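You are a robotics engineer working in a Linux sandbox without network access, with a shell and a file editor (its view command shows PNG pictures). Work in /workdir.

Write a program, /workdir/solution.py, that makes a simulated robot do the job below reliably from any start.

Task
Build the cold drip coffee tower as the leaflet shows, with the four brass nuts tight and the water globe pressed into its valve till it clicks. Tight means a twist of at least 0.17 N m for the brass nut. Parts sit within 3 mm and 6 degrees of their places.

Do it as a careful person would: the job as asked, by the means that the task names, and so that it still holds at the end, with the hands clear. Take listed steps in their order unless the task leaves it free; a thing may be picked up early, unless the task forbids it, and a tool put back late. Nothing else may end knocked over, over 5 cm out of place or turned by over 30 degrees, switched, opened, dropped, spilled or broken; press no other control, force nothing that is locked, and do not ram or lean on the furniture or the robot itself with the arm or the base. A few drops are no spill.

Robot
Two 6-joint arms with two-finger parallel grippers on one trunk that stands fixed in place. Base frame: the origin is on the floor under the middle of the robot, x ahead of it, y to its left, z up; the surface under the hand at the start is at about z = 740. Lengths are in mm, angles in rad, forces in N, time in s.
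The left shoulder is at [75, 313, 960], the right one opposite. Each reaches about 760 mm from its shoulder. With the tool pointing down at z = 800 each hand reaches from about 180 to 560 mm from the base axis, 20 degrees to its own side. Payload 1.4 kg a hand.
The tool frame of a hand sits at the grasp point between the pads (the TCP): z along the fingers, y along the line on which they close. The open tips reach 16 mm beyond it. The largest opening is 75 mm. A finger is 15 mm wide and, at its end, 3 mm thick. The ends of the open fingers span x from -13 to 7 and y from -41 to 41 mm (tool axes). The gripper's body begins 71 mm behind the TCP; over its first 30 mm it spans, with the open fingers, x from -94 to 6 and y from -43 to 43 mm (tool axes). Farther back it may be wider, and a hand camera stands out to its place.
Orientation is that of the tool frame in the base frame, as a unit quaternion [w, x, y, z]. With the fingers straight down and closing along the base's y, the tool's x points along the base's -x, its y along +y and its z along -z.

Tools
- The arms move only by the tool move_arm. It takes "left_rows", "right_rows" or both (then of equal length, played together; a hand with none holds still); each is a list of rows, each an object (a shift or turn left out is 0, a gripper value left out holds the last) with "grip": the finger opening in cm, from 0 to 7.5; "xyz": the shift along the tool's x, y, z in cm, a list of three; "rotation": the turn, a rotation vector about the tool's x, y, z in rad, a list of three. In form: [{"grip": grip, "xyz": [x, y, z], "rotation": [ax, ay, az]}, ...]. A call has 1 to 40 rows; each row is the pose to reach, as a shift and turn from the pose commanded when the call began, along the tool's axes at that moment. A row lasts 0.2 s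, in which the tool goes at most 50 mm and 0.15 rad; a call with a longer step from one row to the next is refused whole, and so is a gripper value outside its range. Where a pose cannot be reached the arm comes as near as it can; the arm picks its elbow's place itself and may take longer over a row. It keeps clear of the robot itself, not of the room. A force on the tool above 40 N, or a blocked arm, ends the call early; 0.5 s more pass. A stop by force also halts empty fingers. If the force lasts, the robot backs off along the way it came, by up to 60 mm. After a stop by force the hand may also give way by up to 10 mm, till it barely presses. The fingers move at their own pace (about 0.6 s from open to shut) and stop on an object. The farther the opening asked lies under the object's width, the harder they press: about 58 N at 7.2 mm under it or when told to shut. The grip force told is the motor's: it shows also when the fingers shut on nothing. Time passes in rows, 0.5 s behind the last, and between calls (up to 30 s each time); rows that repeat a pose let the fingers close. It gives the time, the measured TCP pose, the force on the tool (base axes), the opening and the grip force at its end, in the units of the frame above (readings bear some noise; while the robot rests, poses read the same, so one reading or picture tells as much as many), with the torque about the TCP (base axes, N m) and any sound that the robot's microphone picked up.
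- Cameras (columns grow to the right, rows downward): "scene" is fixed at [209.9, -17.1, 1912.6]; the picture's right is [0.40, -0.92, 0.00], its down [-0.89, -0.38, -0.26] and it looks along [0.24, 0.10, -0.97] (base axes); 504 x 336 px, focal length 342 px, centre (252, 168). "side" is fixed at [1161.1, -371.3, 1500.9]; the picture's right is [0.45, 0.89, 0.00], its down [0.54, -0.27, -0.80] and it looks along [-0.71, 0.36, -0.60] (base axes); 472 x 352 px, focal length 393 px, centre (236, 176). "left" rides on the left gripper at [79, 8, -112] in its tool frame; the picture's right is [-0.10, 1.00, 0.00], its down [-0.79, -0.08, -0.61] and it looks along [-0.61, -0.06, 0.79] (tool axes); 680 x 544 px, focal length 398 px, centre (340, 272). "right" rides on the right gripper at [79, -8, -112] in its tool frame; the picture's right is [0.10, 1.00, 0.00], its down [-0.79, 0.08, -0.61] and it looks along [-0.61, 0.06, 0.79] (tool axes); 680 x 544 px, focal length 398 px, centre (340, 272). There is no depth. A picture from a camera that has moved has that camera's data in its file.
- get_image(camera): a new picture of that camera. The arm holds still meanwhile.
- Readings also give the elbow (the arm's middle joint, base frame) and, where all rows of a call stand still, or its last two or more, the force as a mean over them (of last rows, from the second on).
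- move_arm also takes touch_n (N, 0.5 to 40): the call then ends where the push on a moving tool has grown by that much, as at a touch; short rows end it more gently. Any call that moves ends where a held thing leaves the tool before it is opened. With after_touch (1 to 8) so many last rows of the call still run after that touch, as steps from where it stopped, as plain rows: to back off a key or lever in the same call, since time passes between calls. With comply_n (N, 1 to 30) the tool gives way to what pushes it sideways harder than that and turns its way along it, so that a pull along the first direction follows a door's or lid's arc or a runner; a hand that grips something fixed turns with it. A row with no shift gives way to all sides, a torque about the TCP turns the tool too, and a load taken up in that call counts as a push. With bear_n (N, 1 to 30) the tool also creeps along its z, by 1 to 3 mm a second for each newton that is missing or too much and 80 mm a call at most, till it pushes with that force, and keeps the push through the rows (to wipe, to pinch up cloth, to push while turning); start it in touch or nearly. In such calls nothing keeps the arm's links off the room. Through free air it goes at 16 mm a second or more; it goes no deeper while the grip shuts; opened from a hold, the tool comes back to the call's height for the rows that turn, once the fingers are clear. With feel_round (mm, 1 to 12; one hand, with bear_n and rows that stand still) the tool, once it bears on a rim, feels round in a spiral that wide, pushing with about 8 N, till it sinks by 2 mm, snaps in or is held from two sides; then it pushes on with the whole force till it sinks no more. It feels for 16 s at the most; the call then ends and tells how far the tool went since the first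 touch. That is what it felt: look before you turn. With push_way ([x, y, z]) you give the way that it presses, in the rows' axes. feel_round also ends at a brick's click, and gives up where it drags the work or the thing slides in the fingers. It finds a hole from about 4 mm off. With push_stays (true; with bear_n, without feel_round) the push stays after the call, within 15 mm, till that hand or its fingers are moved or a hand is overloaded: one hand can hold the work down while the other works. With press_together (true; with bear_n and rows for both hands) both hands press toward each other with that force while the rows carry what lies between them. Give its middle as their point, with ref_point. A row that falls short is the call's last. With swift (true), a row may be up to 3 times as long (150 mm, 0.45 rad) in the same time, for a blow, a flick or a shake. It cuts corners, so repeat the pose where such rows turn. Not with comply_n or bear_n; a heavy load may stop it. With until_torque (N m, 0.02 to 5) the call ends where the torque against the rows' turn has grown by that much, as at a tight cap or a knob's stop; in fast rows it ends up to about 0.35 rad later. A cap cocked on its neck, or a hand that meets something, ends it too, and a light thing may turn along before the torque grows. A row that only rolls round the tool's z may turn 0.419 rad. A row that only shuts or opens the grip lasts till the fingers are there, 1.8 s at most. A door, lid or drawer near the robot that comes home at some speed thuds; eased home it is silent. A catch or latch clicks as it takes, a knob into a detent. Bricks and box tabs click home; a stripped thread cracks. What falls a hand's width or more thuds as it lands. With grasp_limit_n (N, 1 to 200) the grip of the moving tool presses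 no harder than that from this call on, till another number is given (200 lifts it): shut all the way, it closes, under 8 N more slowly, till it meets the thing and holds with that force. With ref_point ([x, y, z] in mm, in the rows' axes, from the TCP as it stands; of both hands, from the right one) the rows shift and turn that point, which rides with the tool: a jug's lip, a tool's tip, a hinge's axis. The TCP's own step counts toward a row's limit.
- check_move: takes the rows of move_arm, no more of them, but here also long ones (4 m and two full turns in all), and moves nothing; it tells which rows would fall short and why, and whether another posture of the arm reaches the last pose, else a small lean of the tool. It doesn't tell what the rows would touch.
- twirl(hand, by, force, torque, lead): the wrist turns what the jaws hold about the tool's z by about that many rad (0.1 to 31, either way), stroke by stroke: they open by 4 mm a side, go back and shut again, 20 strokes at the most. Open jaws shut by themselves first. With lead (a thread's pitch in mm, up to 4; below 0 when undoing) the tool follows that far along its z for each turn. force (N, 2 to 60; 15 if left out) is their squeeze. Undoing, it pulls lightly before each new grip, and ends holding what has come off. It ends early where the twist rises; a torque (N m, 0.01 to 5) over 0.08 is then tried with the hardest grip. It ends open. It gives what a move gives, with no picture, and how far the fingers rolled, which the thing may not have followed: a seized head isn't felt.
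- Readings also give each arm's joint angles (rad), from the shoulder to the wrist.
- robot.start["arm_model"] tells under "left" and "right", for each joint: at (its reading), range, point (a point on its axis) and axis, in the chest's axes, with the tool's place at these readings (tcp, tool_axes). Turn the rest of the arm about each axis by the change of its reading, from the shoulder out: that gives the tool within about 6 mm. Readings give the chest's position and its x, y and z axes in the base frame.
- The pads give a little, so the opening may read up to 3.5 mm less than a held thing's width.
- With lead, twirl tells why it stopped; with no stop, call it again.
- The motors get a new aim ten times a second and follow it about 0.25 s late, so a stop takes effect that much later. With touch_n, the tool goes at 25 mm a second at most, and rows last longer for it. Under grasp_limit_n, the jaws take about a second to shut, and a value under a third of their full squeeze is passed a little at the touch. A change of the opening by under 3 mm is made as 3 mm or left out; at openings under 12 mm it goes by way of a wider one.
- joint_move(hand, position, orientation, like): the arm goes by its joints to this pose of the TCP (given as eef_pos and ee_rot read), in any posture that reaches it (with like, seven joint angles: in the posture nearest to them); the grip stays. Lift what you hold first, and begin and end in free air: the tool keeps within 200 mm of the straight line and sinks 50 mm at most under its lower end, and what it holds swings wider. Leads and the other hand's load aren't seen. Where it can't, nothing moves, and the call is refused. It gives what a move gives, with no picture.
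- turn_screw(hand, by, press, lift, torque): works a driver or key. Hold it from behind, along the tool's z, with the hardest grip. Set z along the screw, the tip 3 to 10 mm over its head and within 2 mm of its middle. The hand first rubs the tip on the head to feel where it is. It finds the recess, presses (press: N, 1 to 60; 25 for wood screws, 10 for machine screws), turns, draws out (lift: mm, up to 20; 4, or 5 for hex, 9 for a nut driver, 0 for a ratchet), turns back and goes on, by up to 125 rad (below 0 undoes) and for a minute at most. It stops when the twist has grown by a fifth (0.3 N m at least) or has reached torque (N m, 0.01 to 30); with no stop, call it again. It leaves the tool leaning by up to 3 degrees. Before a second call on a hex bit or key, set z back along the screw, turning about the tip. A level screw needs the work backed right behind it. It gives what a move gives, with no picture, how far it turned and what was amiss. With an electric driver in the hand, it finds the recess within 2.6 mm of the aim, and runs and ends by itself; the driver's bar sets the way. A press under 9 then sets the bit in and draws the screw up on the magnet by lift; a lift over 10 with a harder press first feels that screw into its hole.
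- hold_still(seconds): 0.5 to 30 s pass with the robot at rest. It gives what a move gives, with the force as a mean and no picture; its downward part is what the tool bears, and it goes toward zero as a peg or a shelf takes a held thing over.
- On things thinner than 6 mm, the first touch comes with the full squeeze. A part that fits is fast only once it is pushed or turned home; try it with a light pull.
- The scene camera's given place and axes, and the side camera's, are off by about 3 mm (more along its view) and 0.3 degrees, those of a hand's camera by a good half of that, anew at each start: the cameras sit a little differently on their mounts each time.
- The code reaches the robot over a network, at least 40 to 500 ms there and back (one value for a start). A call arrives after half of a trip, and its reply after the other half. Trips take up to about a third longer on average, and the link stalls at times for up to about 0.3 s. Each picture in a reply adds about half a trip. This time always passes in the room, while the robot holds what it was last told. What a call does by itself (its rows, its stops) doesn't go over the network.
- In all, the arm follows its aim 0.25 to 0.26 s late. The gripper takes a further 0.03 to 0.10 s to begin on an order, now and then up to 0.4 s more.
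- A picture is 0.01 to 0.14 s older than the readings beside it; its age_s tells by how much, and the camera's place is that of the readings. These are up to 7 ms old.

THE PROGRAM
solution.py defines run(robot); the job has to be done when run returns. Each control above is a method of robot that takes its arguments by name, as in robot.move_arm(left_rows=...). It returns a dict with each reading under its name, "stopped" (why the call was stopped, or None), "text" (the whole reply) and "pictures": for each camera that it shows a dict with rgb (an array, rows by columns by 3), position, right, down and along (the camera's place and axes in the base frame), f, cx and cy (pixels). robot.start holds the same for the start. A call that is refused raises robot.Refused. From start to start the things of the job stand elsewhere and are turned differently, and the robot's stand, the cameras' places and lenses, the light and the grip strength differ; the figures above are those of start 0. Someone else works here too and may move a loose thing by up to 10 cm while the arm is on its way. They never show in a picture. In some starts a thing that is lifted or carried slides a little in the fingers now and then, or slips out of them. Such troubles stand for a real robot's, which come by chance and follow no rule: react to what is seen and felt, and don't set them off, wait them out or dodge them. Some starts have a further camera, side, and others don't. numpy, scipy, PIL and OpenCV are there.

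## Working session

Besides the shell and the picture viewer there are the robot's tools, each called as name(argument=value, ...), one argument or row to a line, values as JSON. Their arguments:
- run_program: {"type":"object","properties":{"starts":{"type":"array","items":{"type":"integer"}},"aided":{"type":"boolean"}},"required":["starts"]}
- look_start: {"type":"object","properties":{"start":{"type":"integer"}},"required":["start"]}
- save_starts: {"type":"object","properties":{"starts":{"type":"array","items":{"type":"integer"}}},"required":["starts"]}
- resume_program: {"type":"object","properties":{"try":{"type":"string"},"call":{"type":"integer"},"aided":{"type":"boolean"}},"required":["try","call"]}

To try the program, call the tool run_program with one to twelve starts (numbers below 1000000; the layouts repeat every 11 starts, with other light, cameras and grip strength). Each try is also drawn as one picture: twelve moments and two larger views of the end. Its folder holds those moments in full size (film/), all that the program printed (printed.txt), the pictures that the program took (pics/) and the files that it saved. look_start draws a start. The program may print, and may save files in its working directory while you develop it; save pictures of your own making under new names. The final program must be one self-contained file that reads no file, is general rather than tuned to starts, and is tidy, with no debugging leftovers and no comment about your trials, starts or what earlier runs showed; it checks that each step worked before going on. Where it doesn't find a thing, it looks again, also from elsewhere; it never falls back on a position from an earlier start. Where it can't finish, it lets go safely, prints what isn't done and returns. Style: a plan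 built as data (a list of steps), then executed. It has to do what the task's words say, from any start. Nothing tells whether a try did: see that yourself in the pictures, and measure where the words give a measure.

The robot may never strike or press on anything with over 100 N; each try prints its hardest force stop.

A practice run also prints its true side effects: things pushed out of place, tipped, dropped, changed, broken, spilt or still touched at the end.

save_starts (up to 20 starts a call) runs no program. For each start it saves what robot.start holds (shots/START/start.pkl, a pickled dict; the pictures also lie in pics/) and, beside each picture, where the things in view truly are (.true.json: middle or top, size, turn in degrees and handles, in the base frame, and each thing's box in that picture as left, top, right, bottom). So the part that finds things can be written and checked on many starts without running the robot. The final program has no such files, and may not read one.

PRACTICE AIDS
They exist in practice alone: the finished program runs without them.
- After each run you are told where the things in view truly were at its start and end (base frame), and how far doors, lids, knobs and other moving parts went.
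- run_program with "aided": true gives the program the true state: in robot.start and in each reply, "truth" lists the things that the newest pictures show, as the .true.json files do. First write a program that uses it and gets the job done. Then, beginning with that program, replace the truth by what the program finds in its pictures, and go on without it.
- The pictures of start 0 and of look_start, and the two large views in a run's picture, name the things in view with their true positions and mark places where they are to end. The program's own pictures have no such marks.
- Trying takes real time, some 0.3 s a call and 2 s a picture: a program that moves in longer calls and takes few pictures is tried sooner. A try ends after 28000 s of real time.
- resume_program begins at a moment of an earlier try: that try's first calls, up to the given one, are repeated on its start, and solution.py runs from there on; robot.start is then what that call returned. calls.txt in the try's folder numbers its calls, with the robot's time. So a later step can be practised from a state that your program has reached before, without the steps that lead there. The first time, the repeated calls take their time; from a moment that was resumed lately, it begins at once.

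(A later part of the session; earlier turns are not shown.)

```bash
cd /workdir; wc -l src/*.py; ls runs | tail -15
```

```text
  159 src/a_geom.py
  128 src/b_shape.py
  181 src/c_parts.py
  222 src/d_view.py
  163 src/e_world.py
  256 src/f_arm.py
  128 src/g_room.py
  175 src/h_find.py
  311 src/i_hand.py
  130 src/j_base.py
  109 src/k_nuts.py
   58 src/z_plan.py
 2020 total
024_start5
024_start7
024_start8
025_start12
025_start13
025_start14
025_start15
025_start16
025_start17
025_start18
025_start19
025_start20
025_start21
025_start22
025_start23
```

```bash
cd /workdir; cat src/a_geom.py src/b_shape.py src/c_parts.py
```

```text
"""Builds the cold drip coffee tower.

Every part is known by its shape and is tracked by its edges in the pictures. One Kalman filter
holds the places of the parts together with the errors of the arms and cameras, so each look
also calibrates the hand that took it. PLAN, at the end of the file, lists the leaflet's steps.
Lengths are in mm and angles in rad; a pose is a 4 x 4 matrix.
"""
import contextlib
import functools
import itertools
from collections import Counter
from dataclasses import dataclass

import cv2
import numpy as np
from scipy.spatial import ConvexHull
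from scipy.spatial.distance import cdist
from scipy.spatial.transform import Rotation

TABLE = 740.0
UP = np.array([0.0, 0.0, 1.0])


class Trouble(Exception):
    """A step did not come out as it should."""


# ---------------------------------------------------------------------------------- geometry

def rx(a):
    c, s = np.cos(a), np.sin(a)
    return np.array([[1, 0, 0], [0, c, -s], [0, s, c]])


def ry(a):
    c, s = np.cos(a), np.sin(a)
    return np.array([[c, 0, s], [0, 1, 0], [-s, 0, c]])


def rz(a):
    c, s = np.cos(a), np.sin(a)
    return np.array([[c, -s, 0], [s, c, 0], [0, 0, 1]])


def pose(R, p):
    T = np.zeros((4, 4))
    T[:3, :3], T[:3, 3], T[3, 3] = R, p, 1
    return T


def at(x, y, z, yaw=0.0):
    return pose(rz(yaw), (x, y, z))


def inv(T):
    return pose(T[:3, :3].T, -T[:3, :3].T @ T[:3, 3])


def exp(x):
    """The pose of a shift and a rotation vector."""
    return pose(cv2.Rodrigues(np.array(x[3:], float))[0], x[:3])


def log(T):
    return np.r_[T[:3, 3], Rotation.from_matrix(T[:3, :3]).as_rotvec()]


def adjoint(T):
    """Carries a small shift and turn from the frame T into the frame that T is given in."""
    R, p = T[:3, :3], T[:3, 3]
    return np.block([[R, np.cross(p, R.T).T], [np.zeros((3, 3)), R]])


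def apply(T, points):
    return np.asarray(points) @ T[:3, :3].T + T[:3, 3]


def shifted(T, by):
    return pose(T[:3, :3], T[:3, 3] + by)


def unit(v):
    return v / np.maximum(np.linalg.norm(v, axis=-1, keepdims=True), 1e-9)


def wrap(a, period=2 * np.pi):
    return (a + period / 2) % period - period / 2


def yaw_of(T):
    return np.arctan2(T[1, 0] - T[0, 1], T[0, 0] + T[1, 1])


def lean_of(T):
    return np.arccos(np.clip(T[2, 2], -1, 1))


def hand_pose(point, heading, tilt):
    """A hand with level jaws whose fingers lean from straight down towards the heading."""
    return pose(rz(heading) @ ry(np.pi - tilt), point)


# -------------------------------------------------------------------------------- kinematics

SIDE = {"left": -1.0, "right": 1.0}
JOINT_LOW = np.array([-2.583, -1.536, 0.035, -1.536, 0.035, -2.059])
JOINT_HIGH = np.array([3.019, 2.059, 3.054, 1.536, 3.107, 2.059])
UPPER_ARM, FOREARM, WRIST, HAND = 264.0, np.array([-60.0, 0, 245]), 74.0, np.array([44.0, 0, 166.3])


def shoulder(side):
    return np.array([60.0, -300 * SIDE[side], 960.0])


def frames(side, q):
    """The frames of the six links, each at its joint, and of the tool."""
    s, out = SIDE[side], []
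    R, p = np.eye(3), shoulder(side)
    for step, turn in (((0, 0, 0), rz(s * q[0])), ((20, 0, 0), ry(q[1])), ((0, 0, UPPER_ARM), ry(q[2])),
                       (FOREARM, ry(q[3])), ((0, 0, WRIST), rx(s * (q[4] - np.pi / 2))),
                       ((0, 0, 0), rz(s * q[5])), (HAND, np.eye(3))):
        p, R = p + R @ step, R @ turn
        out.append(pose(R, p))
    return out


def forward(side, q):
    return frames(side, q)[-1]


def axes(side, F):
    """The directions of the joints' axes, given the links' frames."""
    s = SIDE[side]
    return np.array([s * F[0][:3, 2], F[1][:3, 1], F[2][:3, 1], F[3][:3, 1], s * F[4][:3, 0], s * F[5][:3, 2]])


def screws(side, q):
    """How the tool moves with each joint, as columns of shift (at the origin) and turn."""
    F = frames(side, q)
    return np.c_[np.cross([T[:3, 3] for T in F[:6]], axes(side, F)), axes(side, F)].T


def inverse(side, T):
    """The joints for a tool pose, and the room (rad) that they leave to their limits and to full stretch."""
    s, fore = SIDE[side], np.linalg.norm(FOREARM)
    wrist = T[:3, 3] - T[:3, :3] @ HAND - shoulder(side)
    swing = np.arctan2(wrist[1], wrist[0])
    M = rz(-swing) @ T[:3, :3]
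    pitch = wrap(np.arctan2(M[0, 2], M[2, 2]) - 2.1) + 2.1
    out, up = np.hypot(wrist[0], wrist[1]) - 20 - WRIST * np.sin(pitch), wrist[2] - WRIST * np.cos(pitch)
    cosine = (out ** 2 + up ** 2 - UPPER_ARM ** 2 - fore ** 2) / (2 * UPPER_ARM * fore)
    bend = np.arccos(np.clip(cosine, -1, 1))
    q2 = np.arctan2(out, up) - np.arctan2(fore * np.sin(bend), UPPER_ARM + fore * np.cos(bend))
    q3 = bend + np.arctan2(-FOREARM[0], FOREARM[2])
    q = np.array([s * swing, q2, q3, pitch - q2 - q3, np.pi / 2 - s * np.arcsin(np.clip(M[1, 2], -1, 1)),
                  s * np.arctan2(M[1, 0], M[1, 1])])
    return q, min(np.min(q - JOINT_LOW), np.min(JOINT_HIGH - q), 1.2 * (0.99 - cosine))


# ------------------------------------------------------------------------------------ shapes

def circle(r, z, n=36):
    a = np.arange(n) * 2 * np.pi / n
    return np.c_[r * np.cos(a), r * np.sin(a), np.full(n, float(z))]


def rectangle(a, b, z, r=0.0):
    """The corners of an a by b rectangle at height z, rounded with radius r."""
    return np.array([[sx * (a / 2 - r) + r * np.cos(t + k * np.pi / 2), sy * (b / 2 - r) + r * np.sin(t + k * np.pi / 2), z]
                     for k, (sx, sy) in enumerate(((1, 1), (-1, 1), (-1, -1), (1, -1)))
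                     for t in (np.linspace(0, np.pi / 2, 5) if r else [0])])


def fence(a, b, z=0.0):
    """Points all along the sides of an a by b rectangle."""
    corners = rectangle(a, b, z)
    return np.vstack([np.linspace(p, q, 5)[1:] for p, q in zip(corners, np.roll(corners, 1, 0))])


def square(a, z):
    return rectangle(a, a, z)


def lathe(*profile, n=36):
    """The corners of a turned part whose profile is given as radius, height, radius, height ..."""
    return np.vstack([circle(r, z, n) for r, z in zip(profile[::2], profile[1::2])])


def box(x, y, z):
    return np.array(list(itertools.product(x, y, z)), float)


class Solid:
    """A convex lump: its faces as planes, a ball around it, and points spread over its skin."""

    def __init__(self, corners, opaque=True):
        self.hull, self.opaque = ConvexHull(corners), opaque
        planes = self.hull.equations
        self.planes = planes[np.unique(np.round(planes, 3), axis=0, return_index=True)[1]]
        self.middle = (corners.min(0) + corners.max(0)) / 2
        self.radius = np.linalg.norm(corners - self.middle, axis=1).max()

    def skin(self, spacing):
        points = [self.hull.points[self.hull.vertices]]
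        for corners in self.hull.points[self.hull.simplices]:
            n = int(np.linalg.norm(corners - np.roll(corners, 1, 0), axis=1).max() / spacing * 2) + 1
            points.append(np.array([(i, j, n - i - j) for i in range(n + 1) for j in range(n + 1 - i)]) @ corners / n)
        points = np.vstack(points)
        return points[np.unique(np.round(points / spacing), axis=0, return_index=True)[1]]

    def distance(self, points):
        """A lower bound of each point's distance; negative inside."""
        return (points @ self.planes[:, :3].T + self.planes[:, 3]).max(-1)

    def hides(self, eye, points):
        towards = (points - eye) @ self.planes[:, :3].T
        t = -(self.planes[:, :3] @ eye + self.planes[:, 3] + 0.5) / np.where(np.abs(towards) < 1e-9, 1e-9, towards)
        return np.where(towards < 0, t, 0).max(1) < np.where(towards >= 0, t, 1).min(1)


class Shape:
    """Convex solids, and samples along the edges that a camera can find.

    A sample is a point, its edge's direction, the normals of the two faces that meet there, and
    whether the edge is a crease, which shows also where it is not part of the outline. Warmth is
    the least logarithm of red over blue that the shape shows beside its edges.
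    """

    def __init__(self, warmth=-9.0, step=3.0, spacing=9.0):
        self.step, self.spacing, self.edges, self.solids, self._skin = step, spacing, np.zeros((0, 13)), [], None
        self.warmth, self.paints, self.period = warmth, [], 0.0

    def edge(self, a, b, first=UP, second=UP, crease=True):
        n = max(1, round(np.linalg.norm(b - a) / self.step))
        samples = [np.r_[a + (b - a) * (i + 0.5) / n, unit(b - a), first, second, crease] for i in range(n)]
        self.edges = np.vstack([self.edges] + samples)
        return self

    def rim(self, loop, facing=UP):
        """A closed edge that is seen from one side; from all sides if it faces nowhere."""
        for a, b in zip(loop, np.roll(loop, -1, 0)):
            self.edge(a, b, facing, facing)
        return self

    def lump(self, *loops, opaque=True):
        """A solid whose edges are not looked for."""
        self.solids.append(Solid(np.vstack(loops), opaque))
        return self

    def outline(self, *loops, creases=True, where=lambda a, b: True):
        hull = ConvexHull(np.vstack(loops))
        normals = hull.equations[:, :3]
        for i, corners in enumerate(hull.simplices):
            for k, j in enumerate(hull.neighbors[i]):
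                a, b = hull.points[np.delete(corners, k)]
                if j > i and normals[i] @ normals[j] < 0.99999 and where(a, b):
                    self.edge(a, b, normals[i], normals[j], creases and normals[i] @ normals[j] < 0.8)
        return self

    def solid(self, *loops, opaque=True, **options):
        return self.lump(*loops, opaque=opaque).outline(*loops, **options)

    def paint(self, colour, *points):
        """Level points at which a colour shows from above while the shape rests on the table."""
        self.paints.append((colour, np.vstack(points)))
        return self

    def repeats(self, period):
        """The turn after which the shape looks the same; it is 0 for a round one."""
        self.period = period
        return self

    def skin(self):
        if self._skin is None:
            self._skin = np.vstack([solid.skin(self.spacing) for solid in self.solids])
        return self._skin

    def lying(self, lean):
        """The pose in which the shape lies on the ground over the origin, tipped by an angle."""
        points = self.skin() @ ry(lean).T
        return pose(ry(lean), (-(points[:, 0].min() + points[:, 0].max()) / 2, 0, -points[:, 2].min()))


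def upright_edges(a, b):
    return abs(a[2] - b[2]) > 0.1


# ------------------------------------------------------------------------------------- parts
# A part's origin is the middle of the face on which it rests.

CORNERS = [np.array([x, y, 0.0]) for x in (70, -70) for y in (45, -45)]
SLOTS = (75, 25, -25, -75)
WOODEN, BRAZEN = 0.17, 0.45

# Mean and spread of the logarithms of brightness, red over green and blue over green, against the table's.
COLOURS = {"table": ((-0.08, 0.0, 0.0), (0.22, 0.04, 0.04)), "stone": ((-0.4, 0.08, 0.18), (0.25, 0.05, 0.05)),
           "brown": ((-0.5, 0.39, -0.1), (0.35, 0.06, 0.07)), "wood": ((-0.05, 0.25, -0.17), (0.22, 0.05, 0.08)),
           "brass": ((-0.3, 0.33, -0.8), (0.5, 0.13, 0.27)), "amber": ((-0.45, 0.22, -0.27), (0.22, 0.07, 0.13)),
           "white": ((0.45, 0.11, 0.11), (0.15, 0.05, 0.05)), "glass": ((0.07, 0.02, 0.11), (0.15, 0.04, 0.035))}


def base_shape():
    shape = Shape().solid(rectangle(174, 124, 0, 5.75), rectangle(174, 124, 24, 5.75))
    shape.outline(lathe(45.15, 24, 45.15, 30.25)).rim(circle(40.05, 24))
    for corner in CORNERS:
        shape.rim(square(11.1, 23.5) + corner)
    return shape.paint("stone", fence(160, 110, 24), circle(25, 24, 6)).paint("table", fence(200, 150)).repeats(np.pi)


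def shelf_shape():
    shape = Shape(WOODEN).solid(rectangle(170, 120, 0, 6), rectangle(170, 120, 12, 6)).rim(circle(22.1, 12))
    for corner in CORNERS:
        shape.rim(square(14.75, 12) + corner)
    shape.paint("brown", fence(160, 110, 12), circle(32, 12, 8)).paint("table", circle(10, 0, 6))
    return shape.paint("table", fence(186, 136)).repeats(np.pi)


def dark_pillar_shape():
    shape = Shape(WOODEN).solid(square(20, 0), square(20, 120))
    shape.solid(square(11, 120), square(11, 143), square(6.5, 146))
    shape.solid(square(11, 0), square(11, -11), square(6.5, -14))
    return shape.paint("brown", fence(96, 8, 18)).paint("table", fence(184, 46, 4)).repeats(np.pi / 2)


def pale_pillar_shape():
    shape = Shape(WOODEN).solid(square(20, 0), square(20, 110))
    shape.solid(square(11, 110), square(11, 118)).solid(lathe(3, 118, 3, 132, n=12))
    return shape.paint("wood", fence(84, 8, 18)).paint("table", fence(156, 46, 4)).repeats(np.pi / 2)


def pillar_rack_shape():
    shape = Shape(WOODEN).solid(rectangle(190, 90, 0, 6), rectangle(190, 90, 19, 6))
    shape.paint("wood", fence(180, 80, 19)).paint("table", fence(224, 124)).paint("wood", box(SLOTS, (25,), (115,)))
    return shape.paint("brown", box(SLOTS, (-25,), (100,))).paint("brown", box(SLOTS, (-25,), (140,))).repeats(2 * np.pi)


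def glass_rack_shape():
    shape = Shape(WOODEN).solid(rectangle(244, 72, 0, 6), rectangle(244, 72, 40, 6))
    shape.paint("wood", box((-114, -45, -25, 25), (-29, 29), (40,))).paint("brass", circle(19, 46, 8))
    return shape.paint("glass", circle(35, 78, 12) + (82, 0, 0)).paint("table", fence(280, 110)).repeats(2 * np.pi)


def vessel(body, neck, top, creases, opaque):
    """A turned glass body with a straight neck of that radius up to its top."""
    shape = Shape().solid(lathe(*body), creases=creases, opaque=opaque)
    return shape.solid(lathe(neck, body[-1], neck, top), creases=False, opaque=False, where=upright_edges).rim(circle(neck, top), 0 * UP)


def carafe_shape():
    shape = vessel((37.8, 0, 39, 1.2, 39, 44.2, 23, 67), 23, 90.3, creases=False, opaque=True)
    return shape.paint("amber", circle(31, 40, 12), circle(12, 40, 4)).paint("table", circle(54, 35, 12))


def globe_shape():
    shape = vessel((13.2, 0, 39, 19.5, 39, 51, 26, 68.5), 26, 84.5, creases=True, opaque=False)
    return shape.lump(lathe(12, 0, 12, -18), opaque=False)


def cup_shape():
    shape = Shape().solid(lathe(27.25, 0, 27.25, 62.3), creases=False, opaque=False, where=upright_edges)
    shape.rim(circle(27.25, 62.3), 0 * UP).solid(lathe(27.5, 44.3, 27.5, 56.3))
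    return shape.lump(lathe(19, 0, 19, -10, 4, -30), opaque=False)


def filter_shape():
    shape = Shape().solid(lathe(24, 0, 24, 4)).solid(lathe(2.5, 4, 2.5, 62, n=12)).solid(lathe(7.1, 62, 7.1, 74, 5.1, 76, n=16))
    return shape.paint("white", circle(16, 4, 12)).paint("table", circle(32, 0, 12))


def valve_shape():
    shape = Shape().solid(lathe(25, 0, 25, 4)).solid(lathe(17, 4, 17, 22)).lump(lathe(19, 0, 19, -10, 4, -28))
    return shape.solid(apply(pose(ry(np.pi / 2), (0, 0, 13.7)), lathe(4.7, 24.3, 4.7, 29.2, n=16))).repeats(2 * np.pi)


def lid_shape():
    shape = Shape(WOODEN).solid(lathe(28.2, 8, 28.2, 12.5)).solid(lathe(8, 12.5, 8, 30.2, 6, 32.2, n=20)).solid(lathe(20.5, 0, 20.5, 8))
    return shape.paint("brown", circle(21, 12, 12)).paint("brass", circle(3, 26, 4)).paint("table", circle(38, 6, 12))


def nut_shape():
    shape = Shape(BRAZEN, step=2.0).solid(lathe(11.9, 0, 11.9, 10.4)).lump(lathe(9.2, 10.4, 7.3, 14, 3, 16.5))
    shape.rim(circle(9.5, 10.4, 24)).rim(circle(3.7, 0, 20), -UP)
    return shape.paint("brass", circle(7, 9, 8)).paint("table", circle(22, 4, 12))


TIPS, PADS = np.array([2.0, 0, 12]), np.array([-2.0, 0, 3])
STEEP = (23, 30, 37, 44, 51, 58, 65, 72, 80, 88)


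def hold(point, tip=TIPS, heading=0.0, cost=0.0):
    """A way to hold a part: its point, the tool's point that goes there, the hand's heading on it, and what speaks against it."""
    return point, tip, heading, cost


@dataclass
class Kind:
    """What is known of a kind of part."""
    shape: Shape
    weight: float = 0.0
    width: float = 0.0                          # between the fingers
    holds: tuple = ()
    tilts: tuple = (16, 23, 30, 37, 44, 51)     # of the hand against the part's axis, in degrees
    play: float = 9.0                           # beside each open finger
    entry: float = 0.0                          # the height over its seat at which the part meets what takes it
    push: float = 2.0                           # the force that seats it
    lead: float = 0.0                           # how far to aim short, since a soft arm creeps outward at a touch
    rests: tuple = (0,)                         # the leans in which it can lie on the table
    least: float = 0.45                         # the share of its edges that a picture must show
    landmark: bool = False
    snaps: bool = False

    @property
    def opening(self):
        return self.width + 2 * self.play


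def pillar_kind(shape, weight, z, lead):
    holds = hold((0, 0, z), PADS), hold((0, 0, z + 12), PADS, cost=0.4), hold((0, 0, z), cost=1)
    return Kind(shape, weight, 20, holds, STEEP + (100, -80), 6.5, 14, 4, lead, (np.pi / 2,), landmark=True)


KINDS = {
    "base": Kind(base_shape(), landmark=True),
    "pillar rack": Kind(pillar_rack_shape(), landmark=True),
    "glass rack": Kind(glass_rack_shape(), least=0.4, landmark=True),
    "carafe": Kind(carafe_shape(), 1.2, 46, (hold((0, 0, 74)),), entry=6.3, least=0.4),
    "dark pillar": pillar_kind(dark_pillar_shape(), 0.35, 91, 1.3),
    "pale pillar": pillar_kind(pale_pillar_shape(), 0.3, 80, 0.6),
    "shelf": Kind(shelf_shape(), 1.6, 40, (hold((0, 40, 7)), hold((0, -40, 7))), entry=26, push=3, landmark=True),
    "cup": Kind(cup_shape(), 0.7, 55, (hold((0, 0, 32), PADS), hold((0, 0, 50), PADS, cost=0.5)), STEEP, entry=30),
    "filter": Kind(filter_shape(), 0.3, 14, (hold((0, 0, 68), (TIPS + PADS) / 2), hold((0, 0, 68), cost=0.4)), entry=58, push=1),
    "nut": Kind(nut_shape(), 0.4, 24, (hold((0, 0, 7.7)),), (16, *STEEP[:6], -43, 100, -80, 147, -133), 7, 3.4,
                rests=(0, np.pi / 2, 2.67, np.pi)),
    "valve": Kind(valve_shape(), 1.5, 46, tuple(hold((6, 0, 13), heading=s * np.pi / 2) for s in (1, -1)), STEEP, 4.5, 28),
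    "globe": Kind(globe_shape(), 1.5, 52, (hold((0, 0, 77), PADS),), STEEP[3:], entry=18, least=0.38, snaps=True),
    "lid": Kind(lid_shape(), 0.4, 16, (hold((0, 0, 22)),), (40, 44, 48, 52, 56), entry=8),
}


def finger_shape(s):
    """A finger of the shut hand in the tool frame; s is the sign of its side."""
    def cut(z, back, thick):
        return box((back, 4), (0, s * thick), (z,))
    shape = Shape().lump(cut(16.5, -4, 2.5), cut(-8, -19, 9))
    return shape.lump(cut(-8, -19, 9), cut(-44, -51, 23), cut(-58, -68, 27)).lump(cut(-56, -72, 27), cut(-68, -92, 27))


def palm_shape(side):
    shape = Shape(spacing=14.0).lump(box((-94, 6), (-43, 43), (-62, -84))).lump(box((-92, -70), (-15, 15), (-84, -112)))
    shape.lump(apply(mount(side), box((-13, 13), (-13, 13), (-25, -1))), opaque=False)
    return shape.lump(lathe(29, -84, 29, -190, n=12) + (-44, 0, 0)).lump(box((70, -20), (-10, 10), (-116, -126)), opaque=False)


def wrist_shape():
    return Shape(spacing=24.0).lump(box((-105, 35), (-36, 36), (40, 106))).lump(box((-36, 36), (-45, 45), (-36, 40)))


def link_shape(start, end):
    return Shape(spacing=30.0).lump(box((-38, 38), (-42, 42), (-36, 36)) + start, box((-34, 34), (-40, 40), (0,)) + end)


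def mount(side):
    """Where a hand's camera sits in the tool frame."""
    s = SIDE[side]
    R = np.array([[0.098 * s, 0.995, 0], [-0.787, 0.077 * s, -0.612], [-0.609, 0.06 * s, 0.791]]).T
    return pose(Rotation.from_matrix(R).as_matrix(), (79, -7.6 * s, -112))
```

```bash
cd /workdir; cat src/d_view.py src/e_world.py
```

```text
# ---------------------------------------------------------------------------------- pictures

class View:
    """One picture. Poses called X give a shape in the frame of the camera that took it."""

    def __init__(self, picture, earlier=None):
        self.rgb, self.f = picture["rgb"], picture["f"]
        axes_given = np.array([picture["right"], picture["down"], picture["along"]]).T
        self.place = pose(Rotation.from_matrix(axes_given).as_matrix(), picture["position"])
        self.centre = np.array([picture["cx"], picture["cy"]]) - 0.5
        self.size = np.array(self.rgb.shape[1::-1])
        self.image = cv2.GaussianBlur(16 * np.sqrt(self.rgb.astype(np.float32) + 8), (0, 0), 0.7)
        gx, gy = cv2.Sobel(self.image, -1, 1, 0) / 8, cv2.Sobel(self.image, -1, 0, 1) / 8
        xx, yy, xy = (gx * gx).sum(2), (gy * gy).sum(2), (gx * gy).sum(2)
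        self.grain = np.dstack([xx - yy, 2 * xy]) / (xx + yy + 9)[..., None]
        self._blurred, self._tints = {}, {}
        self.cast = earlier.cast if earlier else self.table_tone() @ (0, 1, -1)

    def tone(self):
        """The logarithms of brightness, red over green and blue over green."""
        tone = np.log(self.rgb.astype(np.float32) + 4)
        return np.dstack([tone.mean(2), tone[..., 0] - tone[..., 1], tone[..., 2] - tone[..., 1]])

    def table_tone(self):
        table = apply(inv(self.place), box(np.arange(330, 800, 10), np.arange(-550, 550, 10), (TABLE,)))
        table = self.project(table[(table[:, 2] > 20) & self.inside(self.project(table))])
        table = self.colours(table, self.tone) if len(table) else np.zeros((1, 3))
        return np.median(table[table[:, 1] <= np.percentile(table[:, 1], 40)], 0)

    def tint(self, warmth):
        """For each pixel, how surely (0 to 1) something of at least this warmth of colour is right beside it."""
        if warmth not in self._tints:
            warmest = cv2.dilate(2 * np.log(self.image[..., 0] / self.image[..., 2]), np.ones((5, 5), np.uint8))
            self._tints[warmth] = np.clip((warmest - float(self.cast) - warmth) / 0.15 + 0.5, 0, 1)
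        return self._tints[warmth]

    def project(self, points):
        return points[..., :2] / np.maximum(points[..., 2:], 1) * self.f + self.centre

    def inside(self, pixels, border=3):
        return ((pixels > border) & (pixels < self.size - 1 - border)).all(-1)

    def visible(self, shape, X, screens=()):
        """The shape's edge samples that are in sight. Screens are solids with their poses."""
        eye = inv(X)[:3, 3]
        edges = shape.edges
        first, second = (np.sum((edges[:, :3] - eye) * edges[:, k:k + 3], 1) < 1e-9 for k in (6, 9))
        edges = edges[(first ^ second) | ((edges[:, 12] > 0) & (first | second))]
        points = apply(X, edges[:, :3])
        keep = (points[:, 2] > 20) & self.inside(self.project(points))
        edges, points = edges[keep], points[keep]
        for solid, Y in [(solid, X) for solid in shape.solids if solid.opaque] + list(screens):
            rays, middle = unit(points), apply(Y, solid.middle)
            near = middle @ middle - (rays @ middle) ** 2 < solid.radius ** 2
            if near.any():
                back = inv(Y)
                near[near] = solid.hides(back[:3, 3], apply(back, points[near]))
                edges, points = edges[~near], points[~near]
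        return edges

    def trace(self, edges, X):
        """The pixels of edge samples and the directions across them."""
        points = apply(X, edges[:, :3])
        pixels = self.project(points)
        along = self.project(points + 0.1 * edges[:, 3:6] @ X[:3, :3].T) - pixels
        return pixels, unit(along[:, ::-1] * (1, -1))

    def slopes(self, points, directions, X):
        """How far the shape's points move along these picture directions with a shift and turn of X."""
        P = apply(X, points)
        G = (np.c_[directions, -np.sum(directions * P[:, :2], 1) / P[:, 2]] * self.f / P[:, 2:]) @ X[:3, :3]
        return np.c_[G, np.cross(points, G)]

    def scan(self, edges, X, reach, blur, warmth):
        """How well the edges suit the picture at every shift within reach."""
        if (reach, blur, warmth) not in self._blurred:
            grain = cv2.GaussianBlur(self.grain * self.tint(warmth)[..., None], (0, 0), blur) * blur ** 0.5
            self._blurred[reach, blur, warmth] = [np.pad(grain[..., k], reach) for k in (0, 1)]
        straight, slant = self._blurred[reach, blur, warmth]
        total = np.zeros((2 * reach + 1, 2 * reach + 1), np.float32)
        pixels, across = self.trace(edges, X)
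        for (u, v), (a, b), weight in zip(np.round(pixels).astype(int), across.tolist(), votes(edges).tolist()):
            window = np.s_[v:v + 2 * reach + 1, u:u + 2 * reach + 1]
            total += straight[window] * (weight * (a * a - b * b)) + slant[window] * (weight * 2 * a * b)
        return total

    def colours(self, pixels, image=None):
        pixels = np.atleast_2d(pixels).astype(np.float32)
        grid = pixels if pixels.ndim == 3 else pixels[None]
        out = cv2.remap(self.image if image is None else image, grid[..., 0], grid[..., 1], cv2.INTER_LINEAR,
                        borderMode=cv2.BORDER_REPLICATE)
        return out if pixels.ndim == 3 else out[0]

    def match(self, pixels, across, reach, warmth):
        """For each sample, the way to the likeliest edge across it, and that edge's strength (0 to 1)."""
        steps = np.arange(-reach - 1, reach + 1.1, 0.5)
        line = pixels[:, None] + across[:, None] * steps[:, None]
        along = (across[:, ::-1] * (1, -1))[:, None]
        profile = sum(self.colours(line + k * along) for k in (-1.2, 0, 1.2)) / 3
        slope = np.linalg.norm(profile[:, 2:] - profile[:, :-2], axis=2)
        before, here, after, steps = slope[:, :-2], slope[:, 1:-1], slope[:, 2:], steps[2:-2]
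        tint = self.colours(line[:, 2:-2], self.tint(warmth))
        merit = np.where((here >= before) & (here > after), tint * here / (here + 6), 0) * np.exp(-0.8 * (steps / reach) ** 2)
        best = np.arange(len(pixels)), merit.argmax(1)
        before, here, after = before[best], here[best], after[best]
        way = steps[best[1]] + 0.25 * (before - after) / np.minimum(before - 2 * here + after, -1e-6)
        found = merit[best] > 0
        return np.where(found, way, 0), np.where(found, tint[best] * here ** 2 / (here ** 2 + 9), 0)

    def refine(self, shape, X, expected, spread, screens, reaches):
        """Fits X to the edges, held back by the covariance of the expected pose."""
        prior = np.linalg.inv(spread)
        for reach in reaches:
            edges = self.visible(shape, X, screens)
            if len(edges) < MIN_SAMPLES:
                return None
            pixels, across = self.trace(edges, X)
            way, strength = self.match(pixels, across, reach, shape.warmth)
            found = pixels + across * way[:, None]
            for _ in range(4):
                miss = np.sum((found - self.project(apply(X, edges[:, :3]))) * across, 1)
                J = self.slopes(edges[:, :3], across, X)
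                weight = strength / (1 + (miss / (0.35 * reach)) ** 2) ** 2
                info, pull = J.T @ (J * weight[:, None]), J.T @ (weight * miss)
                step = np.linalg.solve(info + prior, pull - prior @ log(inv(expected) @ X))
                X = X @ exp(step)
        offset = log(inv(expected) @ X)
        return Fit(X, votes(edges) @ (strength * np.exp(-miss ** 2)), edges[:, :3], info,
                   pull + info @ (offset - step), prior @ offset, offset @ prior @ offset)

    def search(self, shape, expected, spread, screens):
        """The best fit of a shape around its expected pose, as far out as the covariance allows."""
        edges = self.visible(shape, expected, screens)
        seen = edges if len(edges) >= MIN_SAMPLES else shape.edges
        middle, root = seen[:, :3].mean(0), np.linalg.cholesky(spread)
        if apply(expected, middle)[2] < 20:
            return None
        G = self.slopes(np.array([middle, middle]), np.eye(2), expected)
        across = self.trace(seen, expected)[1]
        warp = np.sqrt(np.mean(np.sum(((self.slopes(seen[:, :3], across, expected) - across @ G) @ root) ** 2, 1)))
        shift = G @ spread @ G.T + 0.25 * np.eye(2)
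        drift = np.sqrt(np.linalg.eigvalsh(shift)[1])
        reach, blur = int(np.clip(3.5 * drift + 2, 5, 30)), 1.0 if warp < 1.5 else 2.0
        grid = np.stack(np.meshgrid(*[np.arange(-reach, reach + 1)] * 2), -1)
        gain = spread @ G.T @ np.linalg.inv(shift)
        rng, starts = np.random.default_rng(0), []
        for k in range(int(np.clip(2 * warp ** 2 + (drift / 5) ** 2, 1, 160))):
            x = root @ rng.normal(size=6) * min(k, 1)
            X = expected @ exp(x)
            sample = self.visible(shape, X, screens)
            if len(sample) < max(MIN_SAMPLES, 0.4 * len(edges)):
                continue
            shifts = grid + G @ x
            merit = self.scan(sample[::len(sample) // 200 + 1], X, reach, blur, shape.warmth)
            merit = merit - 0.004 * np.sum(shifts @ np.linalg.inv(shift) * shifts, -1)
            way = grid[np.unravel_index(merit.argmax(), merit.shape)]
            slope = self.slopes(np.array([middle, middle]), np.eye(2), X)
            starts.append((merit.max(), X @ exp(gain @ np.linalg.solve(slope @ gain, way))))
        starts = [X for _, X in sorted(starts, key=lambda start: -start[0])[:4]]
        fits = [self.refine(shape, X, expected, spread, screens, (6, 4, 3, 2, 2) if warp > 1 else (3, 2, 2))
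                for X in starts]
        return max(filter(None, fits), key=lambda fit: fit.score - 0.004 * fit.surprise, default=None)

    def colour_map(self, colour, camera, xs, ys, z):
        """How much the picture looks like a colour at a level grid of points in the room."""
        mean, sigma = COLOURS[colour]
        likeness = 1 / (1 + (np.sum(((self.tone - self.table_tone() - mean) / sigma) ** 2, 2) / 7) ** 2)
        grid = apply(inv(camera), np.stack(np.meshgrid(xs, ys, z, indexing="ij"), -1)[:, :, 0])
        pixels = self.project(grid)
        return self.colours(pixels, likeness.astype(np.float32)) * (self.inside(pixels) & (grid[..., 2] > 20))

    def table_edge(self, camera):
        """The x of the table's near edge."""
        xs = np.arange(150, 550, 2.0)
        green = self.colour_map("table", camera, xs, np.arange(-200, 200, 5.0), TABLE).mean(1)
        return xs[np.argmin(np.cumsum(green - 0.35))]

    def sweep(self, shape, camera, middle, reach, level=TABLE, cell=2.5):
        """Places on a level, within reach of the middle, at which a shape's colours show: merits and poses."""
        paints = [(colour, points) for colour, points in shape.paints if colour != "table" or level == TABLE]
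        rim = int(max(np.linalg.norm(points[:, :2], axis=1).max() for _, points in paints) / cell) + 2
        xs, ys = (m + cell * np.arange(-int(r / cell) - rim, int(r / cell) + rim + 1) for m, r in zip(middle, reach))
        layers = [self.colour_map(colour, camera, xs, ys, level + points[0, 2]) for colour, points in paints]
        n, m = len(xs) - 2 * rim, len(ys) - 2 * rim
        best, turns = np.zeros((n, m)), np.zeros((n, m))
        for yaw in np.arange(72 if shape.period else 1) * np.pi / 36:
            merit = 1.0
            for layer, (_, points) in zip(layers, paints):
                cells = np.round((points @ rz(yaw).T)[:, :2] / cell).astype(int) + rim
                merit = merit * sum(layer[i:i + n, j:j + m] for i, j in cells) / len(cells)
            turns[merit > best] = yaw
            best = np.maximum(best, merit)
        best = best ** (1 / len(layers))
        peaks = np.argwhere((best == cv2.dilate(best, np.ones((11, 11)))) & (best > (0.6 if level == TABLE else 0.72)))
        return [(best[i, j], at(xs[i + rim], ys[j + rim], level, turns[i, j])) for i, j in peaks]


MIN_SAMPLES = 14


def votes(edges):
    """The samples' shares in a score. Edges of each direction count alike, so long ones can't outvote a part's ends."""
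    group = np.abs(edges[:, 3:6]).argmax(1)
    weights = 1 / (np.bincount(group)[group] + 12)
    return weights / weights.sum()


@dataclass
class Fit:
    """A shape found in a picture.

    Score is the share of its edges that matched, and points are their samples. Info and pull are what
    they tell, in information form. Tug and surprise measure the way from the expected pose by its spread.
    """
    X: np.ndarray
    score: float
    points: np.ndarray
    info: np.ndarray
    pull: np.ndarray
    tug: np.ndarray
    surprise: float
# -------------------------------------------------------------------- what is where: the filter

class Belief:
    """An error-state Kalman filter over everything whose pose is uncertain."""

    def __init__(self):
        self.P, self.members = np.zeros((0, 0)), []

    def enrol(self, member, sigma):
        n = len(self.P)
        self.P = np.pad(self.P, (0, len(sigma)))
        self.members.append(member)
        span = slice(n, n + len(sigma))
        self.loosen(span, np.diag(sigma))
        return span

    def forget(self, span):
        self.P[span, :] = self.P[:, span] = 0

    def loosen(self, span, root):
        self.P[span, span] += root @ root.T

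    def update(self, H, info, pull, floor):
        """Takes in a measurement of H x given in information form; floor is its least covariance."""
        spread = H @ self.P @ H.T + floor
        gain = self.P @ H.T @ np.linalg.inv(np.eye(len(H)) + info @ spread)
        change = gain @ pull
        self.P = self.P - gain @ info @ H @ self.P
        self.P = (self.P + self.P.T) / 2
        for member in self.members:
            member.correct(change[member.span])


class Body:
    """A rigid thing, posed in the frame of what carries it (None: the room)."""

    def __init__(self, belief, name, shape, carrier, T, sigma):
        self.belief, self.name, self.shape, self.carrier, self.T = belief, name, shape, carrier, T
        self.span = belief.enrol(self, sigma)

    def pose(self):
        return self.carrier.pose() @ self.T if self.carrier else self.T

    def jacobian(self):
        H = self.carrier.jacobian() if self.carrier else np.zeros((6, len(self.belief.P)))
        H[:, self.span] += adjoint(self.pose())
        return H

    def correct(self, change):
        self.T = self.T @ exp(change)

    def put(self, carrier, T, sigma, frame=None):
        """Hands the body to a carrier, with a fresh spread."""
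        self.carrier, self.T = carrier, T
        self.belief.forget(self.span)
        self.loosen(sigma, frame)

    def loosen(self, sigma, frame=None):
        """Adds doubt along the room's axes, or along those of a frame that is given in the body's own."""
        frame = pose(self.pose()[:3, :3].T, 0) if frame is None else frame
        self.belief.loosen(self.span, adjoint(frame) * sigma)

    def turn_about(self, W):
        """Takes another pose in the room that looks the same."""
        change, P = inv(self.pose()) @ W, self.belief.P
        self.T, A = self.T @ change, adjoint(inv(change))
        P[self.span, :] = A @ P[self.span, :]
        P[:, self.span] = P[:, self.span] @ A.T


class Part(Body):
    """A thing on the table. It keeps the grips that were tried on it, where it was taken from and where it is bound."""

    def __init__(self, belief, name, carrier, T, sigma):
        super().__init__(belief, name, KINDS[name].shape, carrier, T, sigma)
        self.kind, self.fitted, self.doubted, self.tried = KINDS[name], False, False, []
        self.home = self.bound = carrier, T

    def points(self):
        return apply(self.pose(), self.shape.skin())

    def middle(self):
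        points = self.points()
        return (points.min(0) + points.max(0)) / 2

    def root(self):
        """The lowest part of the stack that this one is in."""
        return self.carrier.root() if isinstance(self.carrier, Part) else self

    def missed(self):
        """Puts the part's place in doubt, and returns the trouble to raise."""
        self.doubted = self.root().doubted = True
        return Trouble(f"the {self.name} is not where it should be")


class ArmModel:
    """Where an arm truly is for its readings: joint offsets, play, sag, and the seat of its shoulder."""

    OFFSET = np.array([0.015, 0.015, 0.02, 0.06, 0.04, 0.025])
    PLAY = np.array([0.0015, 0.0015, 0.002, 0.003, 0.003, 0.004])
    SAG = np.array([0.0, 0.006, 0.008, 0.012, 0.012, 0.0])
    SEAT = np.array([14.0, 10.0, 8.0, 0.006, 0.006, 0.001])

    def __init__(self, belief, side):
        self.belief, self.side, self.errors = belief, side, np.zeros(24)
        self.span = belief.enrol(self, np.r_[self.OFFSET, self.PLAY, self.SAG, self.SEAT])
        self.q = None

    def correct(self, change):
        self.errors += change

    def moved_to(self, q):
        """New readings; what was learnt about the play fades with the way that the joints have gone."""
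        if self.q is not None:
            keep = np.exp(-np.abs(q - self.q) / 0.25 - np.linalg.norm(q - self.q) / 0.8)
            play, P = slice(self.span.start + 6, self.span.start + 12), self.belief.P
            self.errors[6:12] *= keep
            P[play, :] *= keep[:, None]
            P[:, play] *= keep
            self.belief.loosen(play, np.diag(self.PLAY * np.sqrt(1 - keep ** 2)))
        self.q = q

    def levers(self, q):
        """The lever of the hand's weight about each joint, in units of 300 mm."""
        F = frames(self.side, q)
        hand, (x, y, _) = apply(F[6], -0.5 * HAND), axes(self.side, F).T
        dx, dy, _ = np.array([hand - T[:3, 3] for T in F[:6]]).T
        return (y * dx - x * dy) / 300

    def joint_errors(self, q):
        return self.errors[:6] + self.errors[6:12] + self.errors[12:18] * self.levers(q)

    def seat(self):
        T = pose(np.eye(3), shoulder(self.side))
        return T @ exp(self.errors[18:]) @ inv(T)

    def frames(self, q=None):
        q = self.q if q is None else q
        seat = self.seat()
        return [seat @ T for T in frames(self.side, q + self.joint_errors(q))]

    def pose(self, q=None):
        return self.frames(q)[-1]

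    def jacobian(self):
        S = adjoint(self.seat()) @ screws(self.side, self.q + self.joint_errors(self.q))
        H = np.zeros((6, len(self.belief.P)))
        H[:, self.span] = np.c_[S, S, S * self.levers(self.q), adjoint(self.seat() @ pose(np.eye(3), shoulder(self.side)))]
        return H

    def solve(self, T):
        """The readings at which the tool is truly at T, and the room that is left there."""
        q, room = inverse(self.side, inv(self.seat()) @ T)
        reading = q - self.joint_errors(q)
        return reading, min(room, inverse(self.side, forward(self.side, reading))[1])


def report(*what):
    pass


def note(*what):
    pass
```

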